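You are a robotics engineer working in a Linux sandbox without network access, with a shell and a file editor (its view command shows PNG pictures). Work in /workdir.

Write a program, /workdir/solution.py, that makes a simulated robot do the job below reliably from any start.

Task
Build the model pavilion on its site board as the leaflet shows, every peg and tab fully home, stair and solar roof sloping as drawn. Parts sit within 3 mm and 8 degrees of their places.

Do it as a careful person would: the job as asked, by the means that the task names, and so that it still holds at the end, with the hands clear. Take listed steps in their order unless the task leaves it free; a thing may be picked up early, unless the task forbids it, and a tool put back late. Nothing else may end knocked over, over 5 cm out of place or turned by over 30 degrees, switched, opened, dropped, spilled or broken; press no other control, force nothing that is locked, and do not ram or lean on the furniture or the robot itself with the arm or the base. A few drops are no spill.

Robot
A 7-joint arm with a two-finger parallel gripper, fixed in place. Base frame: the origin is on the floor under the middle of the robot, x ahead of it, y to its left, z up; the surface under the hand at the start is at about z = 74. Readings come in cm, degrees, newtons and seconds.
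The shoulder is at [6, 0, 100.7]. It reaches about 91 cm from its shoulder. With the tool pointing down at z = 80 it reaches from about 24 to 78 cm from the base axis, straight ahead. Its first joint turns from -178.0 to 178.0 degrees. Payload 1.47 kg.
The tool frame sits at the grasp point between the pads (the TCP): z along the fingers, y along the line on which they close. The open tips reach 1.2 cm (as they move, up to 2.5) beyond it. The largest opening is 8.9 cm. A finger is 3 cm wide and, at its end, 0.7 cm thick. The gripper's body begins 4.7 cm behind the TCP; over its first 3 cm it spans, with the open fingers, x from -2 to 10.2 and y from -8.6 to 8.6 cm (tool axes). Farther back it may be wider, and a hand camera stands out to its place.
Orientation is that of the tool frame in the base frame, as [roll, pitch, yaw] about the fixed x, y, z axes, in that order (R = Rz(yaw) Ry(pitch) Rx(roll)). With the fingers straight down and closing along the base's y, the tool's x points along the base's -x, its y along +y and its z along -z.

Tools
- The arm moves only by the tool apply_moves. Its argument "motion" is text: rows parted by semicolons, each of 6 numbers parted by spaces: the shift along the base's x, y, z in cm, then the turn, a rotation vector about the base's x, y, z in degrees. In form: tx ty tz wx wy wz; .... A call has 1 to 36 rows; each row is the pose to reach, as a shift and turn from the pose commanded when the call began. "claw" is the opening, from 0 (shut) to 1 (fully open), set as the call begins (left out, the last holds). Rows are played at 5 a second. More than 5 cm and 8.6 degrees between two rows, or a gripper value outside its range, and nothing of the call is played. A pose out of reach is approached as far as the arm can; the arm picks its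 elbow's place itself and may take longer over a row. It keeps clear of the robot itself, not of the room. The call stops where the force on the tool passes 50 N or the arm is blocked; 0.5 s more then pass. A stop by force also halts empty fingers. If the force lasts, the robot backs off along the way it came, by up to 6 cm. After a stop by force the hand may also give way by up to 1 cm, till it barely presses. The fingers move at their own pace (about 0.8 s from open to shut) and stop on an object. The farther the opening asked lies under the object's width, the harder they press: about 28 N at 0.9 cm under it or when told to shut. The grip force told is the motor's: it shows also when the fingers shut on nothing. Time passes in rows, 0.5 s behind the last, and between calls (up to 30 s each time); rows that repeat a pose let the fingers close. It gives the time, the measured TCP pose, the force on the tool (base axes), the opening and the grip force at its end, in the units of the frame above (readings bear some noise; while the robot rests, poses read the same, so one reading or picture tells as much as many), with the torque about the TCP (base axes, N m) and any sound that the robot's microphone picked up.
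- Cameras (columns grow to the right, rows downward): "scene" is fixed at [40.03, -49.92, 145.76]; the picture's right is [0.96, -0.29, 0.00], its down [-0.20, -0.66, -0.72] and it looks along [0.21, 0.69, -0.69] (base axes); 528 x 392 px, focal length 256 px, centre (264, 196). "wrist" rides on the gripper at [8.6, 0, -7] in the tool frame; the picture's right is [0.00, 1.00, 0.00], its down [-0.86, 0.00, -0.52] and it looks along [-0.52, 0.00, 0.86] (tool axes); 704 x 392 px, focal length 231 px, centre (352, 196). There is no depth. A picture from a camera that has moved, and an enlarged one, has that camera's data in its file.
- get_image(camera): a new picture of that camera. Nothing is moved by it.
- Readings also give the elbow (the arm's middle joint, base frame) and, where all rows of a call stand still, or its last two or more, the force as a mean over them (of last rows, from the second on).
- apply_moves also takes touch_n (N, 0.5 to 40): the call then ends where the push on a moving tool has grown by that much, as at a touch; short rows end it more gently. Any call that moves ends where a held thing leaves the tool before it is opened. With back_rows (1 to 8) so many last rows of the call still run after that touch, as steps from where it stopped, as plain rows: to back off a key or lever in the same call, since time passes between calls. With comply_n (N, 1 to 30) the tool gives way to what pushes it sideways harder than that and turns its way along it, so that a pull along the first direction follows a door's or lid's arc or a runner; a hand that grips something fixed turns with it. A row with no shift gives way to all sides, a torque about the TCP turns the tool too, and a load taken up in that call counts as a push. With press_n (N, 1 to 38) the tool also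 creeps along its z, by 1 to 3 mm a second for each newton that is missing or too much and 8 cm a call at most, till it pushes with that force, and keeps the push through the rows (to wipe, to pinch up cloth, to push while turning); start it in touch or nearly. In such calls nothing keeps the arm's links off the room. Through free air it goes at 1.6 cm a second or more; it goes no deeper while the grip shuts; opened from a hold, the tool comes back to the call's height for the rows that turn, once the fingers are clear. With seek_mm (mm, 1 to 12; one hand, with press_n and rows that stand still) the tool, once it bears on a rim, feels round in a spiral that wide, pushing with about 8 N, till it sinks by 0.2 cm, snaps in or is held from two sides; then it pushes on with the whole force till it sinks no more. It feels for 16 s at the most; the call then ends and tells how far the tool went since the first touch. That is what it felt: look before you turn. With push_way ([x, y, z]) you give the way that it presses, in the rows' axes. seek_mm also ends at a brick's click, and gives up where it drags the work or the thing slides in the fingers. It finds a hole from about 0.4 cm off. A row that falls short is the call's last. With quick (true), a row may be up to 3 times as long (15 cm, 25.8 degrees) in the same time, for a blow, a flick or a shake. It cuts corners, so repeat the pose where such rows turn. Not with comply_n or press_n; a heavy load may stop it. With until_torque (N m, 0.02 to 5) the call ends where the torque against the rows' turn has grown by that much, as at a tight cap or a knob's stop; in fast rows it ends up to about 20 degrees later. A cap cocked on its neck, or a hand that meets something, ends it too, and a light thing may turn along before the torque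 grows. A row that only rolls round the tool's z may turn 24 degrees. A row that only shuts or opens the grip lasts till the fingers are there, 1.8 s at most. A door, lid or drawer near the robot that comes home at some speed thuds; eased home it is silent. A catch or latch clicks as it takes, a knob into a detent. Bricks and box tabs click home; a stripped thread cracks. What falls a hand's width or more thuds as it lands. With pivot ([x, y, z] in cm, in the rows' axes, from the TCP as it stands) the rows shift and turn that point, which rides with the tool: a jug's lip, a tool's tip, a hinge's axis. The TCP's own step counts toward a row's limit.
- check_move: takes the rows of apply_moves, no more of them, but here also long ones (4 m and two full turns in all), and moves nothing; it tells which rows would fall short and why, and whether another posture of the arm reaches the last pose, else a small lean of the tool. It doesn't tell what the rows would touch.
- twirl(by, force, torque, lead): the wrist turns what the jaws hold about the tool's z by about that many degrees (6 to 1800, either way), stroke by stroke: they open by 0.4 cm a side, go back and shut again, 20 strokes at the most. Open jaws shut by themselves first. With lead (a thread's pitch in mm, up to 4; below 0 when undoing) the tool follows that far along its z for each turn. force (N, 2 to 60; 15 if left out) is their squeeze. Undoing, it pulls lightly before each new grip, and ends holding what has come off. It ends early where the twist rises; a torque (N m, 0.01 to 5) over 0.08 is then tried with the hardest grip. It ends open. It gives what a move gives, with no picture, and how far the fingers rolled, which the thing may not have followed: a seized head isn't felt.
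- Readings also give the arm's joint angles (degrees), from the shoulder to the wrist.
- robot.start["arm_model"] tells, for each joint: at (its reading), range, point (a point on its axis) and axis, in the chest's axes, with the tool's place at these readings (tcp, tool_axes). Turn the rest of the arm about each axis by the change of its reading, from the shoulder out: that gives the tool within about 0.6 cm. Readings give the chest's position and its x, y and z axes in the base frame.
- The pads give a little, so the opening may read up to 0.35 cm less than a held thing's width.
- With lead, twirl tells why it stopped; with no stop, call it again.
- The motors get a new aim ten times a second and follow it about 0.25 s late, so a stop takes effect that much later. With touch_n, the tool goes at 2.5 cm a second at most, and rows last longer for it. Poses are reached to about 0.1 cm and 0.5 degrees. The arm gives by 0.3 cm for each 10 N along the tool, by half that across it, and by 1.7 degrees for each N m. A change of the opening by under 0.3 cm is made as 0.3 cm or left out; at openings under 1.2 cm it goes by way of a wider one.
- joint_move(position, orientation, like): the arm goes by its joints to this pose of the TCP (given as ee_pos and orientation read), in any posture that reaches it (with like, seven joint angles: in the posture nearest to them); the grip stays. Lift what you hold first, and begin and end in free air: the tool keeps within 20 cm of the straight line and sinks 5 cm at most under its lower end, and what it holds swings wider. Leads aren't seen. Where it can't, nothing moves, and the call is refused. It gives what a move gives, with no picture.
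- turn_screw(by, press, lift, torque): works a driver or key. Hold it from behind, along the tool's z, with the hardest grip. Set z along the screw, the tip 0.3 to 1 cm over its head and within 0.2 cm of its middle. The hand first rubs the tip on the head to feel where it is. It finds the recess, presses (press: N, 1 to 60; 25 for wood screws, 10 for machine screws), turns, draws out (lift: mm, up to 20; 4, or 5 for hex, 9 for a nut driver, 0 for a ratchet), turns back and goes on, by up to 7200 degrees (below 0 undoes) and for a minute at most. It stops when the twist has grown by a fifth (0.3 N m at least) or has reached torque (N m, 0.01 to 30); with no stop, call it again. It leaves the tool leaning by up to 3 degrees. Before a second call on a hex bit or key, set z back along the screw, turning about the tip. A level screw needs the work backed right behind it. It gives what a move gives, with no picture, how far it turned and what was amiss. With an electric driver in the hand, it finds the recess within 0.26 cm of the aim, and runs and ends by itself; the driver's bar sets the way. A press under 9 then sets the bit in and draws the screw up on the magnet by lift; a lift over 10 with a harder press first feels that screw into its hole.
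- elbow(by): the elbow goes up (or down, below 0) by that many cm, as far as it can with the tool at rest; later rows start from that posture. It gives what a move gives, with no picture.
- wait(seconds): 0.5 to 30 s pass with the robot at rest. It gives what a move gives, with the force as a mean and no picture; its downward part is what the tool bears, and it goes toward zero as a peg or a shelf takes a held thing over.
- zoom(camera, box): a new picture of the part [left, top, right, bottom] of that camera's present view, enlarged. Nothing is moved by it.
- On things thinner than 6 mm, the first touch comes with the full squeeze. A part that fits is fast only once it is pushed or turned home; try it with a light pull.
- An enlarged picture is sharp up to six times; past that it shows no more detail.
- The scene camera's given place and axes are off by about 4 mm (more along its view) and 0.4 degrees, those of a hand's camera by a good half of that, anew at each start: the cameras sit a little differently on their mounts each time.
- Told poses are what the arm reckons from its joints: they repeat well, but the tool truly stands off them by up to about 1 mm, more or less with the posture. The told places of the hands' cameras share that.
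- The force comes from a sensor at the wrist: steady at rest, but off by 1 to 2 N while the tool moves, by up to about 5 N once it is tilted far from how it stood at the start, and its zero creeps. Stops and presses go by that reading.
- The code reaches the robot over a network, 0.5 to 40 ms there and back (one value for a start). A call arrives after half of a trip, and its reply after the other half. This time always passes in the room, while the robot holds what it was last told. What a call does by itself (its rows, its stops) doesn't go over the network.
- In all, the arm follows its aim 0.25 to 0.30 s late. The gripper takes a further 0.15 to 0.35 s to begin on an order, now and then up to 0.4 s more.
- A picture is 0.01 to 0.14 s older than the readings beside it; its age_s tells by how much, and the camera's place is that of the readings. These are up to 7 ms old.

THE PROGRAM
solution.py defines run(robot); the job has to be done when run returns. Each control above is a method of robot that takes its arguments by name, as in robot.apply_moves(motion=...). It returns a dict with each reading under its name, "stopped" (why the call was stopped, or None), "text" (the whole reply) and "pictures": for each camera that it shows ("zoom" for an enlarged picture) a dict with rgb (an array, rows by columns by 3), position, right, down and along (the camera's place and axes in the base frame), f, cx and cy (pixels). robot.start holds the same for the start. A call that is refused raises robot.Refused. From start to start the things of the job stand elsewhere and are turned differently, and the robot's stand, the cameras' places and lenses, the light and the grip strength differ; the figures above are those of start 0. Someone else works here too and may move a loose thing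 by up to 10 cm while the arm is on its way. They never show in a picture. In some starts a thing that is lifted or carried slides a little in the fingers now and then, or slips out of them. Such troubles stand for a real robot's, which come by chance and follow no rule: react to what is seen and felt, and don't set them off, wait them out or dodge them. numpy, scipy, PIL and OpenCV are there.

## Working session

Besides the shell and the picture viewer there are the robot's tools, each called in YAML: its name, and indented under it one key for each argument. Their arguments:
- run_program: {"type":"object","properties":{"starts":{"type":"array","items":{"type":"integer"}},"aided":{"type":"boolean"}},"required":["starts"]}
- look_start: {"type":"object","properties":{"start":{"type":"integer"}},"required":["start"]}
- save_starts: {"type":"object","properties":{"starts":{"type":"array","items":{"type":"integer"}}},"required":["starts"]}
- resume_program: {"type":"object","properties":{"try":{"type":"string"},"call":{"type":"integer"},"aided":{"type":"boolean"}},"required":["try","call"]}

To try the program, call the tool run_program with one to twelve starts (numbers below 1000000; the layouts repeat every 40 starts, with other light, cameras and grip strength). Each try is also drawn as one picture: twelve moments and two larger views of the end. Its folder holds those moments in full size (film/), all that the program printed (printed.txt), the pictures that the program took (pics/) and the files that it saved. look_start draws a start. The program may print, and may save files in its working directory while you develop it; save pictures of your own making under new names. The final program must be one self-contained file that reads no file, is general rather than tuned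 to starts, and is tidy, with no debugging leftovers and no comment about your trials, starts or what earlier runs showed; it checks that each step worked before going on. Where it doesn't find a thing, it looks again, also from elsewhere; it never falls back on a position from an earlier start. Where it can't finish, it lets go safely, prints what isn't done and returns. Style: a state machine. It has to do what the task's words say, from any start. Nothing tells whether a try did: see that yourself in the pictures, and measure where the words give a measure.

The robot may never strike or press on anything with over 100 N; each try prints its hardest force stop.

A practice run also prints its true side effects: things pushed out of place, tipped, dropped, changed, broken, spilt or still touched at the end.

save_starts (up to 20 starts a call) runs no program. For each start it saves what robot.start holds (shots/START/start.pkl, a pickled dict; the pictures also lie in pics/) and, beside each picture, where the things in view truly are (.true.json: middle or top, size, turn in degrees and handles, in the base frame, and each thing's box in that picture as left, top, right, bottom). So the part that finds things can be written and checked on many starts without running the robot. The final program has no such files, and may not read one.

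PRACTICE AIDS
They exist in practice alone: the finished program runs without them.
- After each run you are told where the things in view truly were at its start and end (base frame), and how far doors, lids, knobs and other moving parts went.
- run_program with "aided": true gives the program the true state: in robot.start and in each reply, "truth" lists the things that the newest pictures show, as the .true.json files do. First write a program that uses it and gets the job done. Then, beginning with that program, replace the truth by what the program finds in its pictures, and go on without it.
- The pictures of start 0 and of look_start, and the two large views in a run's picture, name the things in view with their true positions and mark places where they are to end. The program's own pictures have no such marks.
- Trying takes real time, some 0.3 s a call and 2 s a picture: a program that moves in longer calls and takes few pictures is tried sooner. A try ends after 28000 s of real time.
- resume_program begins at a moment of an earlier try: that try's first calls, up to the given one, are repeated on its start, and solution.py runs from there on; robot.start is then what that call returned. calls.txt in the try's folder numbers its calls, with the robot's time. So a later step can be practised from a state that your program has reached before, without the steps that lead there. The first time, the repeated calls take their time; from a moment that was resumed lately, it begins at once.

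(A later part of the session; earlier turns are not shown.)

```bash
cd /workdir && cat src/e_find.py src/g_scene.py
```

```text
# ---------------------------------------------------------------- finding things
LIKELY, SURE = 0.9, 1.35     # merits of a find: its share of fitting colour plus its share of fitting edges
CLEAR = 0.62                 # the least share of fitting edges of a thing that is there
STILL = np.array([0.15, 0.15, 0.1, 1.5, 1.5, 2.0])      # spread for a thing that was measured before


def dropped(points, eye, z):
    """Where the lines from the eye through the points meet that height."""
    return eye + (points - eye) * (z - eye[2]) / np.minimum(points[:, 2:] - eye[2], -0.5)


def loose_spread(kind, leaning):
    """How far a pose that came from colours alone may be off."""
    large = kind.shape.radius > 7
    lean = (4.0 if large else 7.0) if leaning else (0.5 if large else 4.0)
    return np.array([0.3, 0.3, 0.4 if leaning else 0.15, lean, lean, min(8.0, 30 / kind.shape.radius)])


def unlike(things, degrees, count):
    """The first so many of the things that are turned from each other by more than that."""
    found = []
    for thing in things:
        if len(found) < count and all(apart(thing.kind, thing.T, other.T)[1] > degrees for other in found):
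            found.append(thing)
    return found


class Table:
    """The table's top: its height and its outline as far as it was seen."""

    def __init__(self, z, pictures, corner):
        self.z = z
        wood = np.max([p.flatten(p.map('table') * p.unhidden, np.r_[corner, z], 1.0, (240, 240)) for p in pictures], 0)
        wood = cv2.morphologyEx((wood > 0.6).astype(np.uint8), cv2.MORPH_OPEN, np.ones((3, 3)))
        wood = cv2.morphologyEx(cv2.morphologyEx(wood, cv2.MORPH_CLOSE, np.ones((5, 5))), cv2.MORPH_OPEN, np.ones((6, 6)))
        patches = sorted(cv2.findContours(wood, cv2.RETR_EXTERNAL, cv2.CHAIN_APPROX_SIMPLE)[0], key=cv2.contourArea)
        large = [p for p in patches if cv2.contourArea(p) > 0.3 * cv2.contourArea(patches[-1])]
        self.outline = (cv2.convexHull(np.vstack(large))[:, 0] + 0.5 + corner).astype(np.float32)

    def inside(self, point):
        """How far the point lies inside the outline."""
        return cv2.pointPolygonTest(self.outline, (float(point[0]), float(point[1])), True)

    def places(self, shoulder):
        """Points spread over the part of the top that the arm can reach."""
        points = [np.r_[shoulder[:2] + radius * turn(Z, bearing)[:2, 0], self.z]
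                  for bearing in range(-90, 91, 30) for radius in (32, 62)]
        return [p for p in points if self.inside(p) > 0]

    def covers(self, picture):
        """The pixels that show the top or things before it."""
        rim = np.vstack([along_edge(a, b, 3) for a, b in zip(self.outline, np.roll(self.outline, 1, 0))] + [self.outline])
        rim = np.insert(rim, 2, self.z, axis=1)
        ahead = apply(inv(picture.T), rim)[:, 2] > 1
        canvas = np.zeros(picture.size[::-1], np.uint8)
        cv2.fillConvexPoly(canvas, cv2.convexHull(picture.project(rim[ahead]).astype(np.int32)), 1)
        return canvas > 0


class Finder:
    """Looks in some pictures for things that the known ones don't account for."""

    def __init__(self, pictures, table, known):
        self.pictures, self.table, self.known = pictures, table, list(known)
        self.flats = [t for t in known if t.kind in FLAT_KINDS and tilt_of(t.T) < 5]
        self.seen = {p: p.unhidden & table.covers(p) for p in pictures}
        self.open = {p: self.unclaimed(p) for p in pictures}

    def unclaimed(self, picture):
        """The pixels of a colour that no known thing has there, or among edges that none has."""
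        colours, edges = reduce(np.logical_or, map(picture.claim, self.known), np.zeros((2, *picture.size[::-1]), bool))
        strange = picture.edges & self.seen[picture] & colours & ~edges
        gap = 3.4 * picture.f / max(picture.eye[2] - self.table.z - 2, 12)
        return self.seen[picture] & (~colours | bridged(strange, gap) & ~edges)

    def ground(self, points):
        """The height of the table, or of the highest flat thing, under each point."""
        z = np.full(len(points), self.table.z)
        for thing in self.flats:
            low, high = thing.kind.shape.blocks[0]
            local = apply(inv(thing.T), points)
            over = ((local > low) & (local < high))[:, :2].all(1)
            z = np.where(over, np.maximum(z, thing.T[2, 3] + high[2]), z)
        return z

    def strike(self, picture, uv, over):
        """Where the pixel's ray first comes that near to the ground."""
        levels = sorted([t.T[2, 3] + t.kind.shape.blocks[0, 1, 2] for t in self.flats] + [self.table.z], reverse=True)
        points = np.array([picture.cast(uv, z + over) for z in levels])
        return points[np.argmax(self.ground(points) > np.array(levels) - 0.01)]

    def spots(self, kind, colour):
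        """Places where patches of that colour lie which may belong to the kind, the likeliest first."""
        extent = np.sort(np.ptp(kind.shape.points, axis=0))
        over = min(extent[1], np.ptp(kind.shape.points[:, 2])) / 2
        found = []
        for picture in self.pictures:
            patch = ((picture.map(colour) > 0.5) & self.open[picture]).astype(np.uint8)
            width = max(2, int(0.25 * picture.f / (picture.eye[2] - self.table.z - over)))
            patch = cv2.morphologyEx(patch, cv2.MORPH_CLOSE, np.ones((width, width)))
            patch = cv2.morphologyEx(patch, cv2.MORPH_OPEN, np.ones((width + 1, width + 1)))
            _, _, stats, centres = cv2.connectedComponentsWithStats(patch)
            for area, centre in zip(stats[1:, cv2.CC_STAT_AREA], centres[1:]):
                spot = self.strike(picture, centre, over)
                share = area / picture.scale(spot) ** 2 / (extent[1] * extent[2] * 0.7)
                if 0.08 < share < 8 and self.table.inside(spot) > -2:
                    found.append((min(share, 1 / share), spot))
        spots, near = [], 0.5 * kind.shape.radius + 1
        votes = [sum(v for v, other in found if np.linalg.norm(spot - other) < near) + vote for vote, spot in found]
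        for i in np.argsort(votes)[::-1]:
            if all(np.linalg.norm(found[i][1] - other) > near for other in spots):
                spots.append(found[i][1])
        return spots

    def match(self, things, spot, slide):
        """Slides each thing by up to that far to where its colours fit best: (gain, share that fits, thing)."""
        kind = things[0].kind
        palette, cell = kind.shape.palette, kind.shape.radius / 18
        inner, slide = 30, int(slide / cell)
        outer = 2 * (inner + slide)
        corner = spot - np.array([1, 1, 0]) * outer / 2 * cell
        views = []
        showing = [p for p in self.pictures if p.shows(spot, -kind.shape.radius * p.scale(spot) / 2)]
        for picture in sorted(showing, key=lambda p: np.linalg.norm(p.eye - spot))[:4]:
            maps = {c: picture.flatten(picture.map(c), corner, cell, (outer, outer)) for c in palette + [kind.colour]}
            seen, unclaimed = (picture.flatten(m[picture].astype(np.uint8), corner, cell, (outer, outer)).astype(np.float32)
                               for m in (self.seen, self.open))
            mine = np.max(list(maps.values()), 0)
            layers = [np.clip((4 * maps[c] + 2 * mine) / 3 - 1, -1 if c == kind.colour else -0.25, 1) * (c in COLOURS)
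                      for c in palette] + [-maps[kind.colour]]
            views.append((picture.eye, [layer * unclaimed for layer in layers] + [seen]))
        found = []
        for thing in things if views else ():
            gain, area, whole = 0, 0, 1
            for eye, layers in views:
                canvas = paint(thing, eye, lambda p: (dropped(p, eye, spot[2]) - spot)[:, :2] / cell + inner, (2 * inner,) * 2)
                masks = [canvas == n + 1 for n in range(len(palette))] + [grown(canvas, 4) & (canvas == 0), canvas > 0]
                sums = [cv2.matchTemplate(layer, mask.astype(np.float32), cv2.TM_CCORR) for layer, mask in zip(layers, masks)]
                gain, area, whole = gain + sum(sums[:-1]), area + sums[-1], max(whole, masks[-1].sum())
            row, column = np.unravel_index(np.argmax(gain), gain.shape)
            slid = Thing(kind, shifted(thing.T, np.array([column - slide, row - slide, 0]) * cell))
            found.append((float(gain[row, column]), float(gain[row, column] / max(area[row, column], 0.5 * whole)), slid))
        return sorted(found, key=lambda f: -f[0])

    def merit(self, thing):
        """How well a fitted thing suits the pictures; colour can't make up for edges that are missing."""
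        colour = sum(share for _, share, _ in self.match([thing], thing.middle, 0))
        return thing.support + colour - 5 * max(CLEAR - thing.support, 0)

    def guesses(self, kind, spot):
        """The kind resting at the spot in every way; over a flat thing also with its peg sunk in."""
        step, ground = 15 if kind.shape.radius < 7 else 7.5, self.ground(spot[None])[0]
        ways = [(R, ground) for R, _ in kind.rests]
        if kind.shape.radius > 12:
            ways = [(np.eye(3), self.table.z)]
        elif ground > self.table.z:
            ways.append((np.eye(3), ground - PEG))
        for R, z in ways:
            period = 360 if abs(R[2, 2]) < 0.999 else 360 / kind.turns if kind.turns else 1
            for yaw in np.arange(0, period, step):
                yield Thing(kind, kind.resting(turn(Z, yaw) @ R, *spot[:2], z))

    def leaning(self, matches):
        """Matches in any attitude, as of a thing that leans on another, bred from the given ones."""
        rng, kind = np.random.default_rng(0), matches[0][2].kind
        for degrees in (25, 15, 8, 4):
            tries, best = [], [thing for _, _, thing in matches[:60]]
            for parent in (best[:3] + unlike(best, 40, 4)) * 12:
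                R = Rotation.from_rotvec(np.radians(rng.normal(0, degrees, 3))).as_matrix() @ parent.T[:3, :3]
                T = kind.resting(R, *parent.middle[:2], 0)
                points = apply(T, kind.shape.cloud)
                tries.append(Thing(kind, shifted(T, Z * (self.ground(points) - points[:, 2]).max())))
            matches = sorted(matches + self.match(tries, matches[0][2].middle, 1.0), key=lambda m: -m[0])
        return matches

    def possible(self, thing):
        """Whether the thing is on the table and takes no known thing's room."""
        shape = thing.kind.shape
        inner = apply(thing.T, shape.middle + 0.7 * (shape.cloud - shape.middle))
        taken = np.zeros(len(inner), bool)
        for other in self.known:
            for solid in other.kind.shape.solids:
                taken |= solid.depth(apply(inv(other.T), inner)) > 0.1
        return self.table.inside(thing.middle) > 0 and taken.mean() < 0.12

    def best_of(self, fitted):
        """The thing that best suits the pictures and accounts for most edges, and its merit."""
        most = max([t.edges for t in fitted], default=0) + 1
        return max([(t, self.merit(t)) for t in fitted], default=(None, 0.0),
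                   key=lambda r: r[1] + (r[0].support - 0.4) * r[0].edges / most + 0.08 * (tilt_of(r[0].T) < 20))

    def refined(self, matches, leaning):
        """The best of the unlike matches, fitted."""
        good = (t for gain, share, t in matches[:80] if share > 0.1 and gain > 0.7 * matches[0][0] and self.possible(t))
        return [fit(t, self.pictures, self.known, loose_spread(t.kind, leaning)) for t in unlike(good, 25, 6)]

    def at(self, kind, spot):
        """The best thing of that kind near the spot and its merit."""
        matches = self.match(list(self.guesses(kind, spot)), spot, 0.7 * kind.shape.radius + 1.2)
        fitted = self.refined(matches, False)
        best, merit = self.best_of(fitted)
        if (merit < LIKELY or best.support < 0.8) and kind.shape.radius < 12 and matches and matches[0][1] > 0.2:
            best, merit = self.best_of(fitted + self.refined(self.leaning(matches), True))
        if best is None or best.support < 0.45 or kind.shape.radius > 12:
            return best, merit
        return self.confirm(max(best, fit(best, self.pictures, self.known, loose_spread(kind, True)), key=lambda t: t.support))

    def confirm(self, thing):
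        """The thing measured anew, or a likelier turn of it at the same place, and its merit."""
        others = [Thing(thing.kind, thing.T @ T) for T in thing.kind.lookalikes]
        others = [t for t in others if apply(t.T, t.kind.shape.points)[:, 2].min() > self.table.z - 0.3 and self.possible(t)]
        return self.best_of([fit(t, self.pictures, self.known, STILL) for t in [thing] + others])

    def find(self, kind):
        """The best thing of that kind and its merit."""
        best = None, 0.0
        for colour in dict.fromkeys([kind.colour, kind.shape.palette[0]]):
            for spot in self.spots(kind, colour)[:6] if best[1] < LIKELY else ():
                best = max(best, self.at(kind, spot), key=lambda found: found[1])
                if best[1] > SURE:
                    break
        return best


def find_leaflet(pictures, table, shoulder):
    """The leaflet: a pale sheet that stands on the table and faces the robot."""
    sheet = np.array([(x, 11.8 * up, 27.2 * up) for x in np.linspace(-20, 20, 11) for up in (0.03, 0.1, 0.3, 0.55, 0.8)])
    beside = np.array([(x, -1.5, 0) for x in np.linspace(-20, 20, 11)]
                      + [(x, 11.8 * up, 27.2 * up) for x in (-22.5, 22.5) for up in np.linspace(0, 0.5, 6)])
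    layers = {p: ((p.map('paper') - 2 * p.map('table') + 0.3) * p.unhidden, (p.map('table') - p.map('paper')) * p.unhidden)
              for p in pictures}

    def scores(places):
        c, s = np.cos(np.radians(places[:, 2:])), np.sin(np.radians(places[:, 2:]))
        total = 0
        for i, probes in enumerate((sheet, beside)):
            x, y, z = probes.T
            points = np.dstack([places[:, :1] + c * x - s * y, places[:, 1:2] + s * x + c * y, table.z + z + 0 * c])
            for picture in pictures:
                uv = picture.project(points).astype(np.float32)
                total = total + cv2.remap(layers[picture][i], uv[..., 0], uv[..., 1], cv2.INTER_NEAREST).mean(1)
        return total

    low, high = table.outline.min(0), table.outline.max(0)
    places = np.array([(x, y, np.degrees(np.arctan2(y - shoulder[1], x - shoulder[0])) - 90 + aside)
                       for x in np.arange(low[0], high[0], 2.5) for y in np.arange(low[1], high[1], 2.5)
                       if table.inside((x, y)) > 0 for aside in range(-70, 71, 10)])
    rng = np.random.default_rng(0)
    for scatter in (1.0, 0.6, 0.3, 0.1):
        rated = np.concatenate([scores(chunk) for chunk in np.array_split(places, len(places) // 4000 + 1)])
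        best = places[np.argsort(-rated)[:20]]
        places = np.repeat(best, 60, 0) + rng.normal(size=(1200, 3)) * [1.5, 1.5, 5] * scatter
    return rated.max(), Thing(LEAFLET, level(*best[0, :2], table.z, best[0, 2]))

# ---------------------------------------------------------------- what is known of the table
TABLE_Z = 74.0
FLAT = np.array([0.25, 0.25, 0.15, 0.4, 0.4, 1.0])      # spread for the board, the racks and the slabs
BUILT = np.array([0.1, 0.1, 0.1, 0.4, 0.4, 0.7])        # and for a part that is home
SEARCH_ORDER = (FLOOR, ROOF, END_WALL, SCREEN, WALL, DOME, STAIRS, ROUND_TREE, POINTED_TREE, SOLAR, CORE, LANTERN, COLUMN)


def calibrated(board, pictures):
    """The camera's pose on its mount that makes these pictures agree on the board, and the board's pose."""
    fits = [(p, fit(board, [p], [], FLAT * 2)) for p in pictures]
    seen = [(p.told, inv(p.T) @ fitted.T) for p, fitted in fits if fitted.support > 0.45 and fitted.edges > 300]

    def errors(x):
        mount, T = nudged(np.eye(4), x[:6]), nudged(board.T, x[6:])
        rows = [x[:6] / np.repeat([0.25, 0.005], 3), T[2, :2] / 0.001]
        for told, local in seen:
            rows.append(offset(told @ mount @ local, T) / np.repeat([0.002 * np.linalg.norm(local[:3, 3]), 0.003], 3))
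        return np.concatenate(rows)

    x = least_squares(errors, np.zeros(12), loss='soft_l1').x
    return nudged(np.eye(4), x[:6]), nudged(board.T, x[6:])


def loaded(kind, places):
    """A rack or the board with parts at these places on it, as one kind."""
    solids = [(s.colour, s.points) for s in kind.shape.solids]
    solids += [(s.colour, apply(T, s.points)) for part, T in places for s in part.shape.solids]
    return Kind(kind.name, Shape(solids, kind.shape.marks, 0.4), kind.colour)


class Scene:
    """The table and the things on it. built holds the parts that are home, by their step in the leaflet."""

    def __init__(self):
        self.table = self.board = self.leaflet = None
        self.racks, self.loose, self.built = [], [], {}

    @property
    def parts(self):
        return self.loose + list(self.built.values())

    def things(self, *but):
        return [t for t in [self.board, self.leaflet] + self.racks + self.parts if t is not None and t not in but]

    def room(self, *but):
        return Room(self.table.z, self.things(*but))

    def finder(self, pictures, *but):
        return Finder(pictures, self.table, self.things(*but))

    def forget(self, thing):
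        self.racks, self.loose = ([t for t in group if t is not thing] for group in (self.racks, self.loose))
        self.built = {step: t for step, t in self.built.items() if t is not thing}

    def lacking(self):
        """The kinds of which some part isn't known, once for each such part."""
        kinds = Counter(kind for kind, _, _ in LEAFLET_STEPS) - Counter(t.kind for t in self.parts)
        return sorted(kinds.elements(), key=SEARCH_ORDER.index)

    # ------------------------------------------------------------ the model
    def host(self, step):
        """The thing that the step's part sits on."""
        return next((t for t in self.built.values() if t.kind is LEAFLET_STEPS[step][1]), self.board)

    def seat(self, step):
        return self.board.T @ LEAFLET_STEPS[step][2]

    def is_home(self, thing, step):
        seat, points = self.seat(step), thing.kind.shape.points
        shift, turned = apart(thing.kind, thing.T, seat)
        proud = (apply(aligned(thing.kind, thing.T, seat), points) - apply(seat, points))[:, 2].max()
        return thing.kind is LEAFLET_STEPS[step][0] and shift < 0.4 and turned < 6 and proud < 0.28

    def tally(self):
        """Counts the loose parts that are home as built; returns the first step that is still to do, or None."""
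        for step in range(len(LEAFLET_STEPS)):
            for thing in self.loose:
                if step not in self.built and self.is_home(thing, step):
                    self.forget(thing)
                    self.built[step] = Thing(thing.kind, self.seat(step))
        return next((step for step in range(len(LEAFLET_STEPS)) if step not in self.built), None)

    def exposed(self):
        """The steps whose parts no slab has locked in."""
        return range(max([s for s, t in self.built.items() if t.kind in (FLOOR, ROOF)], default=0), len(LEAFLET_STEPS))

    def move_board(self, T):
        self.board.T = T
        for step, thing in self.built.items():
            thing.T = self.seat(step)

    def on_board(self, thing):
        low, high = BOARD.shape.blocks[1, :, :2]
        local = apply(inv(self.board.T), thing.middle)[:2]
        return (local > low).all() and (local < high).all()

    def free_spot(self, shoulder, part):
        """A place on the bare table with room for the hand all round, within easy reach and near the part."""
        others = self.things(part)
        grid = np.array([shoulder[:2] + r * turn(Z, a)[:2, 0] for r in range(30, 68, 3) for a in range(-120, 121, 4)])
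        points = np.insert(grid, 2, 0, axis=1)
        room = np.array([self.table.inside(p) + 3 for p in grid])
        for thing in others:
            outline = cv2.convexHull(apply(thing.T, thing.kind.shape.points)[:, :2].astype(np.float32))
            room = np.minimum(room, [-cv2.pointPolygonTest(outline, (x, y), True) for x, y in grid.tolist()])
        reach = np.linalg.norm(grid - shoulder[:2], axis=1)
        away = np.linalg.norm((points - part.middle)[:, :2], axis=1)
        return grid[np.argmax(np.minimum(room, 15) - 0.12 * np.abs(reach - 48) - 0.03 * away)]

    # ------------------------------------------------------------ taking in pictures
    def find_racks(self, pictures):
        for kind, places in RACKED.items():
            places = [(part, level(x, y, 0)) for part, x, y in places if part in self.lacking()]
            if all(rack.kind is not kind for rack in self.racks):
                rack, merit = self.finder(pictures).find(loaded(kind, places))
                if merit > LIKELY:
                    self.racks.append(Thing(kind, rack.T))
                    for part, T in places:
                        self.loose += [Thing(part, rack.T @ T)] * (part in self.lacking())

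    def find_parts(self, pictures):
        """Looks for the parts that aren't known: at the seat that is next, then anywhere."""
        step = self.tally()
        if step is not None and LEAFLET_STEPS[step][0] in self.lacking():
            there = self.verify(Thing(LEAFLET_STEPS[step][0], self.seat(step)), pictures)
            self.loose += [there] if there and there.support > 0.75 else []
        failed = set()
        for kind in self.lacking():
            thing, merit = (None, 0) if kind in failed else self.finder(pictures).find(kind)
            if merit > LIKELY:
                self.loose.append(thing)
            else:
                failed.add(kind)

    @staticmethod
    def in_view(thing, picture, others):
        """Whether the picture shows most of the thing, or a good piece of a flat one."""
        outline = thing.kind.shape.outline(apply(inv(thing.T), picture.eye))
        share = len(Trace(thing, picture, others, 0).points) / len(outline)
        return share > (0.15 if thing.kind in FLAT_KINDS else 0.55)

    def verify(self, thing, pictures, *held):
        """The thing measured anew, None if it is gone, or a copy without edges if the pictures don't show its place."""
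        others = self.things(thing) + list(held)
        pictures = [p for p in pictures if p.scale(thing.middle) > 7]
        if not any(self.in_view(thing, p, others) for p in pictures):
            return Thing(thing.kind, thing.T)
        pictures = [p for p in pictures if p.shows(apply(thing.T, thing.kind.shape.cloud)).any()]
        finder, spread = Finder(pictures, self.table, others), FLAT if thing.kind in FLAT_KINDS else STILL
        near = fit(thing, pictures, others, spread)
        if near.support < 0.75:
            far = fit(thing, pictures, others, 3.5 * spread)
            if far.support > near.support + 0.1 and (far.support > 0.8 or finder.merit(far) > LIKELY):
                return far
        return near if near.support > CLEAR or finder.merit(near) > LIKELY else None

    def track(self, pictures, *held):
        """Measures the board anew where the pictures show it; False if it isn't where it was."""
        self.move_board(level(*self.board.T[:2, 3], self.table.z + BOARD_TOP, yaw_of(self.board.T)))
        board = self.verify(self.board, pictures, *held)
        if board is not None:
            self.move_board(board.T)
        return board is not None

    def seat_in(self, pictures, step, *held):
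        """The step's seat as these pictures show it, or None if the board or its host isn't where it was."""
        host = self.host(step)
        if not self.track(pictures, *held):
            return None
        seen = host if host is self.board else fit(host, pictures, self.things() + list(held), BUILT)
        if seen.edges > 250 and seen.support < 0.5:
            return None
        agrees = seen.edges > 150 and seen.support > 0.7 and apart(host.kind, seen.T, host.T)[0] < 0.25
        return (seen.T @ inv(host.T) if agrees else np.eye(4)) @ self.seat(step)

    def review(self, pictures):
        """Measures anew the racks and parts that the pictures show; forgets and returns those that seem gone."""
        gone, steps = [], {thing: step for step, thing in self.built.items()}
        for thing in self.racks + sorted(steps, key=steps.get, reverse=True) + self.loose:
            if thing in steps and steps[thing] not in self.exposed():
                continue
            seen = self.verify(thing, pictures)
            if seen is None:
                self.forget(thing)
                gone.append(thing)
            elif thing in steps and not self.is_home(seen, steps[thing]):
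                self.forget(thing)
                self.loose.append(seen)
            elif thing not in steps and (thing.support < seen.support or apart(thing.kind, thing.T, seen.T)[0] > 0.4):
                thing.T, thing.support = seen.T, seen.support
        return gone

    def update(self, pictures):
        """Brings all that is known in line with the pictures."""
        if not self.track(pictures):
            places = [(t.kind, inv(self.board.T) @ t.T) for t in self.built.values()]
            board, merit = self.finder(pictures, self.board, *self.built.values()).find(loaded(BOARD, places))
            if merit > LIKELY:
                self.move_board(board.T)
                self.track(pictures)
        gone = self.review(pictures)
        self.find_racks(pictures)
        self.find_parts(pictures)
        for thing in gone:      # it may only be hidden by a part that has been found since
            if thing.kind in self.lacking() and self.verify(thing, pictures):
                self.loose.append(thing)
```

```bash
cd /workdir && cat src/f_plan.py
```

```text
# ---------------------------------------------------------------- keeping clear
CORNERS = np.array(list(itertools.product((0, 1), repeat=3)))


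class Room:
    """The things to keep clear of."""

    def __init__(self, ground, things):
        self.ground = ground
        self.points = np.vstack([apply(t.T, t.kind.shape.cloud) for t in things])
        solids = [(t.T, s) for t in things for s in t.kind.shape.solids if len(s.planes) < 30 and s.hull.volume > 8]
        self.planes = np.reshape([np.resize(s.planes, (30, 4)) @ inv(T) for T, s in solids], (-1, 30, 4))
        self.bounds = np.reshape([(apply(T, s.points).min(0), apply(T, s.points).max(0)) for T, s in solids], (-1, 2, 3))

    def nearness(self, points, limit):
        """The least distance of the points from the table and from the large solids, up to the limit."""
        near = (self.bounds[:, 0] < points.max(0) + limit).all(1) & (self.bounds[:, 1] > points.min(0) - limit).all(1)
        planes = self.planes[near]
        distances = (planes[..., :3] @ points.T + planes[..., 3:]).max(1)
        return min(distances.min(initial=limit), points[:, 2].min() - self.ground)

    def gap(self, T, blocks, limit=2.0):
        """The least distance of boxes in the frame T from all things, up to the limit."""
        gap = self.nearness(apply(T, blocks[:, CORNERS, np.arange(3)].reshape(-1, 3)), limit)
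        if gap < 0:
            return gap
        local = apply(inv(T), self.points)
        local = local[((local > blocks[:, 0].min(0) - limit) & (local < blocks[:, 1].max(0) + limit)).all(1)]
        outside = np.maximum(np.maximum(blocks[:, None, 0] - local, local - blocks[:, None, 1]), 0)
        return min(gap, np.sqrt((outside ** 2).sum(2).min(initial=limit ** 2)))

    def screens(self, eye, point):
        """Whether a large solid stands between the eye and the point."""
        return self.nearness(np.linspace(eye, point, 32), 0.1) < 0

    def arm_gap(self, chain, q):
        """The same for the wrist and the forearm, taken as a string of balls."""
        T, joints, _ = chain.forward(q)
        balls = np.vstack([apply(T, [(0, 0, -20), (0, 0, -27)]), np.linspace(joints[5], joints[3], 6)])
        return self.nearness(balls, 12.0) - 7.0


def route(room, chain, start, goal, hand, load=None, lowest=6.5):
    """Poses from start to goal: up, round the robot over all that is in the way, and down. None if there is no way.

    load: the pose in the tool's frame and the boxes of what the hand carries.
    """
    q0, q1 = chain.solve(start, limited=False), chain.solve(goal)
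    if q0 is None or q1 is None:
        return None
    a, b = (np.array([np.linalg.norm((T[:3, 3] - chain.shoulder)[:2]), chain.bearing(T[:3, 3]), T[2, 3]]) for T in (start, goal))
    length = np.hypot(b[0] - a[0], np.radians(b[1] - a[1]) * max(a[0], b[0]))
    shares = np.linspace(0, 1, int(max(length / 2, np.abs(q1 - q0)[4:].max() / 6, 1)) + 2)
    postures = [q0 + s * (q1 - q0) for s in shares]
    turns = [start[:3, :3]] + [chain.forward(q)[0][:3, :3] for q in postures[1:-1]] + [goal[:3, :3]]
    bodies = [(np.eye(4), hand, 1.3)] + ([] if load is None else [(*load, 1.8)])

    def clear(T, far):
        low = min(apply(T @ H, blocks[:, CORNERS, np.arange(3)].reshape(-1, 3))[:, 2].min() for H, blocks, _ in bodies)
        return (low > room.ground + lowest or not far) and all(room.gap(T @ H, blocks) > gap for H, blocks, gap in bodies)

    for pull in (0, 6, 14, 24):
        path = []
        for s, R in zip(shares, turns):
            r, bearing, z = a + s * (b - a)
            r = max(r - pull * min(1, 3 * s, 3 * (1 - s)), min(r, 30))
            T = pose(np.r_[chain.shoulder[:2] + r * turn(Z, bearing)[:2, 0], z], R)
            while T[2, 3] < room.ground + 45 and not clear(T, min(s, 1 - s) * length > 4):
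                T = shifted(T, Z)
            path.append(T)
        heights = maximum_filter1d([T[2, 3] for T in path], 3)
        heights = np.minimum(np.maximum.accumulate(heights), np.maximum.accumulate(heights[::-1])[::-1])
        path = [shifted(T, Z * (z - T[2, 3])) for T, z in zip(path, heights)]
        solved = [chain.solve(T, q, limited=False) for T, q in zip(path[::2], postures[::2])]
        if heights.max() < max(a[2], b[2], room.ground + 28) + 1 and all(
                q is not None and room.arm_gap(chain, q) > 0.5 for q in solved):
            return path
    return None


# ---------------------------------------------------------------- grasps
HOVER = 6.5     # how far over a grasp the hand stops to look
STEEPEST = 68   # the tool's largest lean


@dataclass(eq=False)
class Grasp:
    G: np.ndarray       # the tool's pose in the part's frame
    width: float
    cost: float

    def like(self, other):
        return np.abs(self.G[:3, :3] - other.G[:3, :3]).max() < 0.01 and np.abs(self.G - other.G).max() < 0.7


@dataclass(eq=False)
class Hold:
    """A grasp on a part at some pose: which of the part's like poses it is for, and how wide the fingers may open."""
    grasp: Grasp
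    T: np.ndarray
    play: float
    cost: float

    @property
    def tool(self):
        return self.T @ self.grasp.G


@lru_cache(None)
def grasps_of(kind):
    """Ways to take the kind between the pads, rated by the patch that they touch."""
    found = []
    for axis, corners, bias in kind.grips:
        low, high = corners.min(0), corners.max(0)
        width, centre = (high - low)[axis], (low + high) / 2
        grid = [[centre[i]] if i == axis else np.linspace(low[i], high[i], int((high - low)[i] / 0.1) + 1) for i in range(3)]
        face = np.array(list(itertools.product(*grid)))
        for side, angle in itertools.product((1, -1), range(0, 360, 15)):
            y = side * np.eye(3)[axis]
            z = turn(y, angle) @ (X if axis == 2 else -Z)
            R = np.c_[np.cross(y, z), y, z]
            local = (face - centre) @ R
            for aside, depth in itertools.product((0, -0.5, 0.5, -1, 1, -1.5, 1.5, -2.5, 2.5), (0.35, 0.5, 0.75, 1.0, 1.4, 1.9, 2.5)):
                under = local[np.abs(local[:, 0] - aside) < 1.45]
                if len(under) < 4:
                    continue
                tip = under[:, 2].min() + depth
                patch = under[under[:, 2] < tip + 0.01]
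                if len(patch) < 4 or depth > np.ptp(patch[:, 2]) + 0.6:
                    continue
                lever = np.linalg.norm((centre + R @ patch.mean(0))[:2])
                size = np.sqrt(patch.var(0).sum())
                cost = (bias + 0.3 / min(size, 1.0) + 0.4 / min(np.ptp(patch[:, 2]) + 0.1, 1.9) + 0.3 * lever
                        + 0.35 * abs(aside - patch[:, 0].mean()))
                found.append(Grasp(pose(centre + R @ (aside, 0, tip - tip_of(width)), R), width, cost))
    return found


class Planner:
    """Chooses grasps that suit both where a part is and where it is to go. lens: the camera's place on the tool."""

    def __init__(self, chain, lens, room):
        self.chain, self.lens, self.room = chain, lens, room
        self.postures = {}

    def posture_cost(self, tool):
        """How awkward the pose is for the arm, at the work and over it."""
        key = (tool[:3].round(1) * [1, 1, 1, 0.1]).round(1).tobytes()
        if key not in self.postures:
            outward = unit((tool[:3, 3] - self.chain.shoulder) * [1, 1, 0])
            q, cost = None, 0.0
            for by in (-1.5 * outward, 1.5 * outward + 11 * Z):
                q = self.chain.solve(shifted(tool, by), q)
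                if q is None or self.room.arm_gap(self.chain, q) < 1:
                    cost = np.inf
                    break
                cost += (0.25 * (q[6] / 120) ** 2 + max(abs(q[6]) - 150, 0) / 8 + max(45 - q[3], q[3] - 165, 0) / 20
                         + max(20 - abs(q[5]), 0) / 15 + max(abs(q[4]) - 60, 0) / 40)
            self.postures[key] = cost
        return self.postures[key]

    def hold(self, kind, T, grasp, budget=np.inf):
        """The best way to have the hand in that grasp on the part at T, or None."""
        best = None
        for like in self.like_poses(kind, T):
            tool = like @ grasp.G
            lean = angle_between(tool[:3, 2], -Z)
            cost = (lean / 30) ** 2 + (tool[2, 1] / 0.3) ** 2
            if lean > STEEPEST or cost >= budget or self.room.gap(tool, hand_blocks(grasp.width)[:2], 0.2) < 0.1:
                continue
            foot = Thing(kind, like).middle
            foot[2] = apply(like, kind.shape.points)[:, 2].min() + 1.5
            cost += self.posture_cost(tool) + 1.5 * self.room.screens(apply(tool, self.lens) + 1.5 * Z, foot)
            for play in (1.3, 0.9, 0.6) if cost < budget else ():
                blocks = hand_blocks(grasp.width - 0.1, min(grasp.width + play, WIDEST))
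                tips, gap = self.room.gap(tool, blocks[:2]), self.room.gap(tool, blocks[2:], 1.2)
                for up in (0.7, 2, 3.5, 5, 7) if min(tips, gap) > 0.1 else ():
                    gap = min(gap, self.room.gap(shifted(tool, up * Z), blocks, 1.2))
                total = cost + 1.3 - play + 1.5 * max(0.4 - tips, 0) + 2.5 * max(0.7 - gap, 0)
                if tips > 0.1 and gap > 0.15 and total < budget:
                    best, budget = Hold(grasp, like, play, total), total
                if gap > 0.7:
                    break
        return best

    @staticmethod
    def like_poses(kind, T):
        """The poses that are the same as T; a round part that lies is rolled so that its y is level."""
        if not kind.turns and abs(T[2, 2]) < 0.99:
            y = unit(np.cross(Z, T[:3, 2]))
            T = pose(T[:3, 3], np.c_[np.cross(y, T[:3, 2]), y, T[:3, 2]])
        return [T @ S for S in kind.symmetries]

    def transfer(self, kind, source, target, budget=np.inf, barred=()):
        """The best pair of holds with one grasp on the part at both poses, or None."""
        grasps = [g for g in grasps_of(kind) if g not in barred]
        ways = np.array([g.G[:3, 2] for g in grasps])
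        least = np.array([g.cost for g in grasps])
        for T in (source, target):
            down = np.max([-(ways @ like[2, :3]) for like in self.like_poses(kind, T)], 0)
            lean = np.degrees(np.arccos(np.clip(down, -1, 1)))
            least += np.where(lean > STEEPEST, np.inf, (lean / 30) ** 2)
        best, itself = None, Room(-np.inf, [Thing(kind, np.eye(4))])
        for i in np.argsort(least):
            if least[i] >= budget:
                break
            if itself.gap(grasps[i].G, hand_blocks(grasps[i].width + 0.4, grasps[i].width + 1.3), 0.2) < 0.09:
                continue
            take = self.hold(kind, source, grasps[i], budget - grasps[i].cost)
            put = take and self.hold(kind, target, grasps[i], budget - grasps[i].cost - take.cost)
            if put:
                best, budget = (take, put), grasps[i].cost + take.cost + put.cost - 0.05
        return best

    def rests(self, kind, spot):
        """The poses in which the part may be left at the spot, each after how risky it is."""
        for R, tipping in kind.rests:
            period = 360 if abs(R[2, 2]) < 0.999 else 360 / kind.turns if kind.turns else 1
            for yaw in np.arange(0, period, 45) + self.chain.bearing(spot):
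                yield 10 / tipping, kind.resting(turn(Z, yaw) @ R, *spot, self.room.ground)

    def cheapest(self, kind, source, goals, barred=(), budget=np.inf):
        """The cost and the holds of the best transfer to one of the goals, which come with costs of their own."""
        best = None
        for cost, goal in sorted(goals, key=lambda g: g[0]):
            holds = self.transfer(kind, source, goal, budget - cost, barred)
            if holds:
                best, budget = holds, cost + holds[0].grasp.cost + holds[0].cost + holds[1].cost
        return budget, best

    def detour(self, kind, source, seat, spot, barred):
        """The first transfer of a way to the seat on which the part is set down at the spot and taken anew."""
        goals, rests = [(0.0, seat)], list(self.rests(kind, spot))
        for _ in range(3):
            onward = [(risk + self.cheapest(kind, T, goals)[0], T) for risk, T in rests]
            rests = [rest for rest, (cost, _) in zip(rests, onward) if cost == np.inf]
            goals = [goal for goal in onward if goal[0] < np.inf]
            holds = self.cheapest(kind, source, goals, barred)[1]
            if holds:
                return holds
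            goals = list({T[2, :3].round(2).tobytes(): (cost, T) for cost, T in sorted(goals, key=lambda g: -g[0])}.values())
        return None
```

```bash
cd /workdir && cat src/h_build.py
```

```text
# ---------------------------------------------------------------- the builder
ENTRY = 0.8     # how far the peg's end stands over its hole while the two are measured
IN_HAND = np.array([0.25, 0.06, 0.25, 1.0, 4.0, 1.0])   # spread for a part in the fingers, in the tool's frame
HOPS = sorted(((0.15 * i, 0.15 * j) for i in range(-4, 5) for j in range(-2, 3)), key=lambda h: np.hypot(h[0], 1.7 * h[1]))
OVERLOOKS = ((0, 52), (38, 52), (50, 34), (0, 32), (-50, 34), (-38, 52))    # bearing from the board's, and radius
SIDES = ((0, 25), (-70, -6), (70, -6), (-120, -6), (120, -6), (0, -8), (0, 40))  # twist and lean of views of one place


class Hand:
    """The arm with its camera and the part that it holds. H is that part's pose in the tool's frame."""

    def __init__(self, robot, scene):
        self.robot, self.scene, self.arm = robot, scene, Arm(robot)
        self.chain = self.arm.chain
        self.camera = inv(self.arm.T) @ camera_of(robot.start['pictures']['wrist'])
        self.mount = np.eye(4)
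        self.kind = self.H = None

    @property
    def load(self):
        return Thing(self.kind, self.arm.T @ self.H)

    def hold(self, kind, H):
        self.kind, self.H, self.arm.held = kind, H, self.arm.opening

    def let_go(self, opening):
        self.kind, self.H, self.arm.held = None, None, 0.0
        self.arm.grip(opening)

    def travel(self, goal, opening=None):
        """Takes the hand, and what it holds, to the goal by a clear way; tells whether it got there."""
        arm, held = self.arm, self.H is not None
        blocks = hand_blocks(*sorted(round(w, 1) for w in (arm.opening, arm.opening if opening is None else opening)))
        path = route(self.scene.room(), self.chain, arm.T, goal, blocks, (self.H, self.kind.shape.blocks) if held else None)
        if path is None:
            return False
        step = 3.0 if held else 4.0
        rows = between(arm.T, path[0], 2.0) + [path[0]] * bool(path[0][2, 3] > arm.T[2, 3] + 0.5)
        for T, following in zip(path[1:], path[2:] + [None]):
            if following is None or len(between(rows[-1], following, step)) > 1:
                rows += between(rows[-1], T, step)
        if arm.follow(rows, opening) or not arm.at(path[-1]):
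            return False
        return not arm.line(goal, 0.5 if held else 2.0, rest=1, **(dict(touch_n=5) if held else {}))

    def visit(self, T, opening=0.0):
        """The same for a place to look from, which has to be well clear of all things."""
        return self.scene.room().gap(T, hand_blocks(0, round(opening, 1)), 3) > 2.5 and self.travel(T, opening)

    def picture(self, raw):
        return Picture(raw, self.arm.T, self.arm.opening, self.mount)

    def look(self, *things):
        """The camera's picture, and an enlarged one of these things."""
        whole = self.picture(self.robot.get_image(camera='wrist')['pictures']['wrist'])
        size = np.array(whole.size)
        uv = np.clip(whole.project(np.vstack([apply(t.T, t.kind.shape.points) for t in things])), 0, size)
        share = np.clip(((np.ptp(uv, axis=0) + 2.0 * whole.scale(things[0].middle)) / size).max(), 0.25, 0.6)
        corner = np.clip((uv.min(0) + uv.max(0) - share * size) / 2, 0, size * (1 - share))
        frame = np.r_[corner, corner + share * size].astype(int).tolist()
        return [whole, self.picture(self.robot.zoom(camera='wrist', box=frame)['pictures']['zoom'])]

    def scan(self):
        """The camera's whole view at twice the detail."""
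        whole = self.robot.get_image(camera='wrist')['pictures']['wrist']
        h, w = whole['rgb'].shape[:2]
        quarters = [self.robot.zoom(camera='wrist', box=[x, y, x + w // 2, y + h // 2])['pictures']['zoom']
                    for y in (0, h // 2) for x in (0, w // 2)]
        return self.picture(mosaic(whole, quarters))

    def facing(self, point, distance, R, high=0.25):
        """The tool's pose with that rotation that shows the point in the picture, high over the finger tips."""
        return pose(point - R @ apply(self.camera, distance * unit((0, -high, 1))), R)

    def attitude(self, point, twist=0.0, lean=28.0):
        """A rotation of the tool for looking at the point; these defaults look straight down."""
        return turn(Z, self.chain.bearing(point) + 180 + twist) @ turn(Y, lean) @ DOWN

    def look_round(self, point, distance, sides, count):
        """Views of the point from so many of the sides."""
        views = (self.scan() for side in sides if self.visit(self.facing(point, distance, self.attitude(point, *side))))
        return list(itertools.islice(views, count))

    def overlook(self, bearing, places):
        """Views of the table from high over these places."""
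        views = []
        for aside, radius in places:
            point = np.r_[self.chain.shoulder[:2] + radius * turn(Z, bearing + aside)[:2, 0], TABLE_Z]
            T = self.facing(point, 47, self.attitude(point), 0.0)
            q = self.chain.solve(T)
            if self.arm.T[2, 3] < TABLE_Z + 30:
                self.arm.line(shifted(self.arm.T, Z * (TABLE_Z + 36 - self.arm.T[2, 3])), opening=0)
            if q is not None and self.arm.swing(T, q):
                self.arm.line(T, rest=1, opening=0)
                views.append(self.scan())
        return views

    def measure_load(self, pictures):
        """Measures where the part is in the fingers; tells whether it is known. It may have slid or swung far."""
        frame = self.arm.T @ pose((0, 0, tip_of(self.arm.opening) - 0.8))
        seen = fit(self.load, pictures, self.scene.things(), IN_HAND, frame)
        if seen.support < 0.7:
            far = fit(self.load, pictures, self.scene.things(), 3 * IN_HAND, frame)
            seen = far if far.support > seen.support + 0.12 else seen
        if seen.support > 0.55:
            self.H = inv(self.arm.T) @ seen.T
        return seen.support > 0.55 or seen.edges < 60


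class Builder:
    """The state machine. Each state is a method that does one thing and returns the next state."""

    def __init__(self, robot):
        self.scene = Scene()
        self.hand = Hand(robot, self.scene)
        self.arm, self.chain = self.hand.arm, self.hand.chain
        self.views = []
        self.step = 0
        self.part = self.take = self.put = None
        self.seating = True     # whether the part goes to its seat or to a rest on the table
        self.trouble = None     # where to begin a search
        self.barred = set()
        self.tries = Counter()
        self.failure = None

    def run(self):
        state = self.survey
        while state is not None:
            state = self.do(state)

    def do(self, state):
        try:
            return state()
        except Slipped:
            return self.let_down if self.arm.opening > 0.3 else self.recover
        except self.hand.robot.Refused as refusal:
            if self.spent('refused', 3):
                return None if state == self.finish else self.give_up(f'the robot refuses: {refusal}')
            return self.choose if self.hand.H is None else self.set_aside

    def spent(self, what, limit):
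        """Counts a try at something in this step; tells whether there were too many."""
        self.tries[what, self.step] += 1
        return self.tries[what, self.step] > limit

    def give_up(self, why):
        self.failure = why
        return self.finish

    # ------------------------------------------------------------ states: getting to know the table
    def survey(self):
        scene, hand = self.scene, self.hand
        first, views = self.chain.bearing(self.arm.T[:3, 3]), []
        for aside in np.sign(first) * np.array([0, -40, 40, -80, 80]):
            views += hand.overlook(first, [(aside, 52)])
            scene.table = Table(TABLE_Z, views, self.chain.shoulder[:2] - 120)
            board, merit = scene.finder(views).find(BOARD)
            if merit > 1.1:
                break
        else:
            return self.give_up('the site board was not found')
        self.views = hand.overlook(self.chain.bearing(board.middle), OVERLOOKS)
        scene.board = fit(board, self.views, [], np.array([0.5, 0.5, 1.0, 0.2, 0.2, 2.0]))
        scene.table = Table(scene.board.T[2, 3] - BOARD_TOP, self.views, self.chain.shoulder[:2] - 120)
        merit, leaflet = find_leaflet(self.views, scene.table, self.chain.shoulder)
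        scene.leaflet = leaflet if merit > 1.5 else None
        return self.calibrate

    def calibrate(self):
        scene, hand = self.scene, self.hand
        self.views += hand.look_round(scene.board.middle, 25, ((-110, -5), (-50, -12), (0, 25), (50, -12), (110, -5)), 5)
        hand.mount, scene.board.T = calibrated(scene.board, self.views)
        scene.table.z = scene.board.T[2, 3] - BOARD_TOP
        for picture in self.views:
            picture.remount(hand.mount)
        return self.take_stock

    def take_stock(self):
        self.scene.find_racks(self.views)
        self.scene.find_parts(self.views)
        self.views = []
        return self.search if self.scene.lacking() else self.choose

    def search(self):
        """Looks round the place of a trouble, then farther afield, till all parts are known."""
        scene, hand = self.scene, self.hand
        bearing = self.chain.bearing(scene.board.middle)
        rounds = [lambda: hand.look_round(self.trouble, 26, SIDES, 3)] * (self.trouble is not None)
        rounds += [lambda: hand.overlook(bearing, OVERLOOKS)]
        rounds += [lambda p=p: hand.look_round(p, 32, SIDES, 2) for p in scene.table.places(self.chain.shoulder)]
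        for views in (look() for look in rounds):
            scene.update(views)
            if not scene.lacking():
                break
        self.trouble = None
        return self.choose

    # ------------------------------------------------------------ states: planning
    def choose(self):
        scene = self.scene
        self.step = scene.tally()
        if self.step is None:
            return self.inspect
        kind = LEAFLET_STEPS[self.step][0]
        if self.spent('choose', 16):
            return self.give_up(f'the {kind.name} would not go home')
        if all(t.kind is not kind for t in scene.loose):
            return self.give_up(f'the {kind.name} was not found') if self.spent('search', 1) else self.search
        for self.part, self.seating, holds in self.plans(kind):
            if holds:
                self.take, self.put = holds
                return self.approach
        if self.spent('plan', 2):
            return self.give_up(f'there is no way to take the {kind.name}')
        self.trouble = next(t.middle for t in scene.loose if t.kind is kind)
        self.barred.clear()
        return self.search

    def plans(self, kind):
        """What to move next, best first: the part, whether it goes to its seat, and the holds if there are any."""
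        scene, seat = self.scene, self.scene.seat(self.step)
        strays = [t for t in scene.loose if scene.on_board(t)]
        parts = [t for t in strays if t.kind is kind] or [t for t in scene.loose if t.kind is kind]
        parts.sort(key=lambda t: abs(t.T[2, 2]) < 0.99)
        for stray in strays:
            if stray.kind is not kind and Room(-np.inf, [stray]).gap(seat, kind.shape.blocks) < 1:
                yield stray, False, self.clearing(stray)
        for part in parts:
            yield part, True, self.planner(part).transfer(kind, part.T, seat, barred=self.barred)
        for part in parts:
            spot = scene.free_spot(self.chain.shoulder, part)
            yield part, False, self.planner(part).detour(kind, part.T, seat, spot, self.barred)
        for other in sorted(scene.loose, key=lambda t: np.linalg.norm(t.middle - parts[0].middle)):
            if other is not parts[0] and (other in strays or np.linalg.norm(other.middle - parts[0].middle) < 12):
                yield other, False, self.clearing(other)

    def planner(self, *but):
        return Planner(self.chain, self.hand.camera[:3, 3], self.scene.room(*but))

    def clearing(self, part):
        """The holds that take a part out of the way."""
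        planner = self.planner(part)
        rests = planner.rests(part.kind, self.scene.free_spot(self.chain.shoulder, part))
        return planner.cheapest(part.kind, part.T, rests, self.barred)[1]

    # ------------------------------------------------------------ states: taking a part
    def approach(self):
        scene, hand, part, take = self.scene, self.hand, self.part, self.take
        opening, pictures = take.grasp.width + take.play, []
        upright = swung(take.tool[:3, 2], -Z) @ take.tool[:3, :3]
        if angle_between(take.tool[:3, 2], -Z) > 20 and hand.visit(hand.facing(part.middle, 19, upright), opening):
            pictures += hand.look(part)
        if not hand.travel(shifted(take.tool, HOVER * Z), opening):
            return self.back_off
        pictures += hand.look(part)
        seen, merit = scene.finder(pictures, part).confirm(part)
        near = [t for t in scene.loose if t is not part and np.linalg.norm(t.middle - part.middle) < 16]
        if merit < LIKELY and seen.support < 0.8:
            scene.forget(part)
        moved = any(scene.verify(t, pictures[::2]) is None for t in near) and not self.spent('neighbours', 2)
        if moved or part not in scene.loose:
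            self.trouble = part.middle
            return self.search
        shift, turned = apart(part.kind, seen.T, part.T)
        part.T, take.T = seen.T, aligned(part.kind, seen.T, take.T)
        return self.choose if shift > 0.5 or turned > 8 or scene.is_home(part, self.step) else self.pick

    def pick(self):
        arm, take = self.arm, self.take
        arm.line(shifted(take.tool, (HOVER - 1.5) * Z), 1.0)
        touched = arm.line(take.tool, 0.5, touch_n=4) or arm.line(take.tool)
        if touched and arm.T[2, 3] > take.tool[2, 3] + 0.3:
            return self.back_off
        arm.grip(0)
        if not -0.45 < arm.opening - take.grasp.width < 0.3:
            arm.grip(take.grasp.width + take.play)
            return self.back_off
        error = offset(inv(arm.T) @ take.tool, np.eye(4))
        self.scene.forget(self.part)
        self.hand.hold(self.part.kind, nudged(np.eye(4), error * [1, 0, 1, 0, 1, 0]) @ inv(take.grasp.G))
        return self.release if arm.rise(2.0, 0.4) else self.carry

    def back_off(self):
        """After a failed try to take a part: up again, and no more of that grasp."""
        self.barred.update(g for g in grasps_of(self.part.kind) if g.like(self.take.grasp))
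        self.arm.rise(HOVER)
        return self.choose

    def let_down(self):
        """Lowers a part that hangs anyhow in the fingers till it touches something."""
        self.arm.held = 0.0
        self.arm.line(shifted(self.arm.aim, (self.scene.table.z - self.arm.aim[2, 3]) * Z), 0.5, touch_n=3)
        return self.recover

    def recover(self):
        """The part has left the hand: up and away from it, and look where it lies."""
        self.trouble = np.r_[self.hand.load.middle[:2], self.scene.table.z + 3]
        self.hand.let_go(self.arm.opening + 0.8)
        self.arm.rise(5)
        return self.search

    # ------------------------------------------------------------ states: placing a part
    def tool_for(self, up):
        """The tool's pose that has the held part that far over its goal."""
        kind, H = self.hand.kind, self.hand.H
        return shifted(aligned(kind, self.put.T, self.put.tool @ H), up * Z) @ inv(H)

    @property
    def short(self):
        """How far the held part stands over its goal."""
        return self.hand.load.middle[2] - Thing(self.hand.kind, self.tool_for(0) @ self.hand.H).middle[2]

    def carry(self):
        if self.hand.travel(self.tool_for(PEG + ENTRY)):
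            return self.align
        self.arm.rise(4)
        return self.set_aside if self.spent('carry', 1) else self.carry

    def align(self):
        scene, hand, arm = self.scene, self.hand, self.arm
        for _ in range(3):
            pictures = hand.look(hand.load, Thing(hand.kind, self.tool_for(0) @ hand.H))
            known = hand.measure_load(pictures)
            if self.seating:
                seat = scene.seat_in(pictures, self.step, hand.load)
                if seat is None or not known:
                    self.trouble = self.put.T[:3, 3]
                    return self.set_aside
                self.put.T = aligned(hand.kind, seat, self.put.T)
            d = offset(self.tool_for(PEG + ENTRY), arm.T)
            if np.linalg.norm(d[:2]) < 0.25 and np.linalg.norm(d[3:]) < 0.025:
                break
            arm.line(self.tool_for(PEG + ENTRY), 0.3, rest=1, touch_n=5)
        return self.insert if self.seating else self.lay_down

    def insert(self):
        """Feels for the hole: down till it touches, and if that is the rim, up, a little aside and down again."""
        arm = self.arm
        across = unit(arm.T[:3, 1] * [1, 1, 0])
        hops = [x * np.cross(Z, across) + y * across for x, y in HOPS[:(5, 13, 25)[self.tries['insert', self.step] % 3]]]
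        felt, over = [], PEG + 0.25
        while hops:
            hop = hops.pop(0)
            arm.line(shifted(self.tool_for(over), hop), 0.3)
            arm.line(shifted(self.tool_for(-0.9), hop), 0.1, touch_n=9)
            felt.append((self.short, hop))
            (lowest, best), rim = min(felt, key=lambda f: f[0]), max(short for short, _ in felt)
            if self.short < max(0.12, rim - 0.36):
                return self.release
            if rim > PEG + 0.5:     # that is no rim
                break
            if lowest < rim - 0.36 and best is not hop:
                hops.insert(0, best)
                felt = [f for f in felt if f[1] is not best]
            over = max(over, rim + 0.35)
            arm.line(shifted(arm.aim, (over - self.short) * Z), 0.3)
        self.tries['insert', self.step] += 1
        arm.line(self.tool_for(max(PEG, self.short) + ENTRY), 0.3, rest=1)
        return self.align if self.tries['insert', self.step] % 3 else self.set_aside

    def set_aside(self):
        """Finds a rest on the table for the part as it is held."""
        hand, planner = self.hand, self.planner()
        grasp = Grasp(inv(hand.H), self.take.grasp.width, 0.0)
        rests = planner.rests(hand.kind, self.scene.free_spot(self.chain.shoulder, hand.load))
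        holds = [(risk, planner.hold(hand.kind, T, grasp)) for risk, T in rests]
        holds = [(risk + hold.cost, hold) for risk, hold in holds if hold]
        self.seating = False
        if not holds or self.spent('set aside', 6):
            return self.let_down
        self.put = min(holds, key=lambda h: h[0])[1]
        return self.carry

    def lay_down(self):
        self.arm.line(self.tool_for(0.6), 0.3, rest=1)
        self.arm.line(self.tool_for(-0.8), 0.1, touch_n=3)
        return self.release

    def release(self):
        self.part = self.hand.load
        self.hand.let_go(self.put.grasp.width + self.put.play)
        self.arm.rise(5)
        return self.check

    def check(self):
        """Looks whether the part stands where it was left; choose then counts it as built if that is its seat."""
        scene, part = self.scene, self.part
        pictures = self.hand.look(part)
        if self.seating and scene.track(pictures, part) and apart(part.kind, part.T, scene.seat(self.step))[0] < 1:
            part.T = scene.seat(self.step)
        part = fit(part, pictures, scene.things(), STILL)
        scene.loose.append(part)
        if part.support > CLEAR and (scene.is_home(part, self.step) or not self.seating) and self.trouble is None:
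            return self.choose
        self.trouble = part.middle if self.trouble is None else self.trouble
        return self.search

    # ------------------------------------------------------------ states: the end
    def inspect(self):
        """Looks the whole model over once more."""
        scene = self.scene
        scene.update(self.hand.look_round(apply(scene.board.T, (2, -2, 8)), 26, SIDES, 3))
        if scene.tally() is None or self.spent('inspect', 2):
            return self.finish
        self.trouble = scene.board.middle
        return self.search

    def finish(self):
        self.arm.rise(max(TABLE_Z + 30 - self.arm.T[2, 3], 0), ROW_SHIFT)
        left = [kind.name for step, (kind, _, _) in enumerate(LEAFLET_STEPS) if step not in self.scene.built]
        if left:
            print(f'Not done, as {self.failure or "the last look shows"}: {", ".join(left)}')
        return None


def run(robot):
    Builder(robot).run()
```

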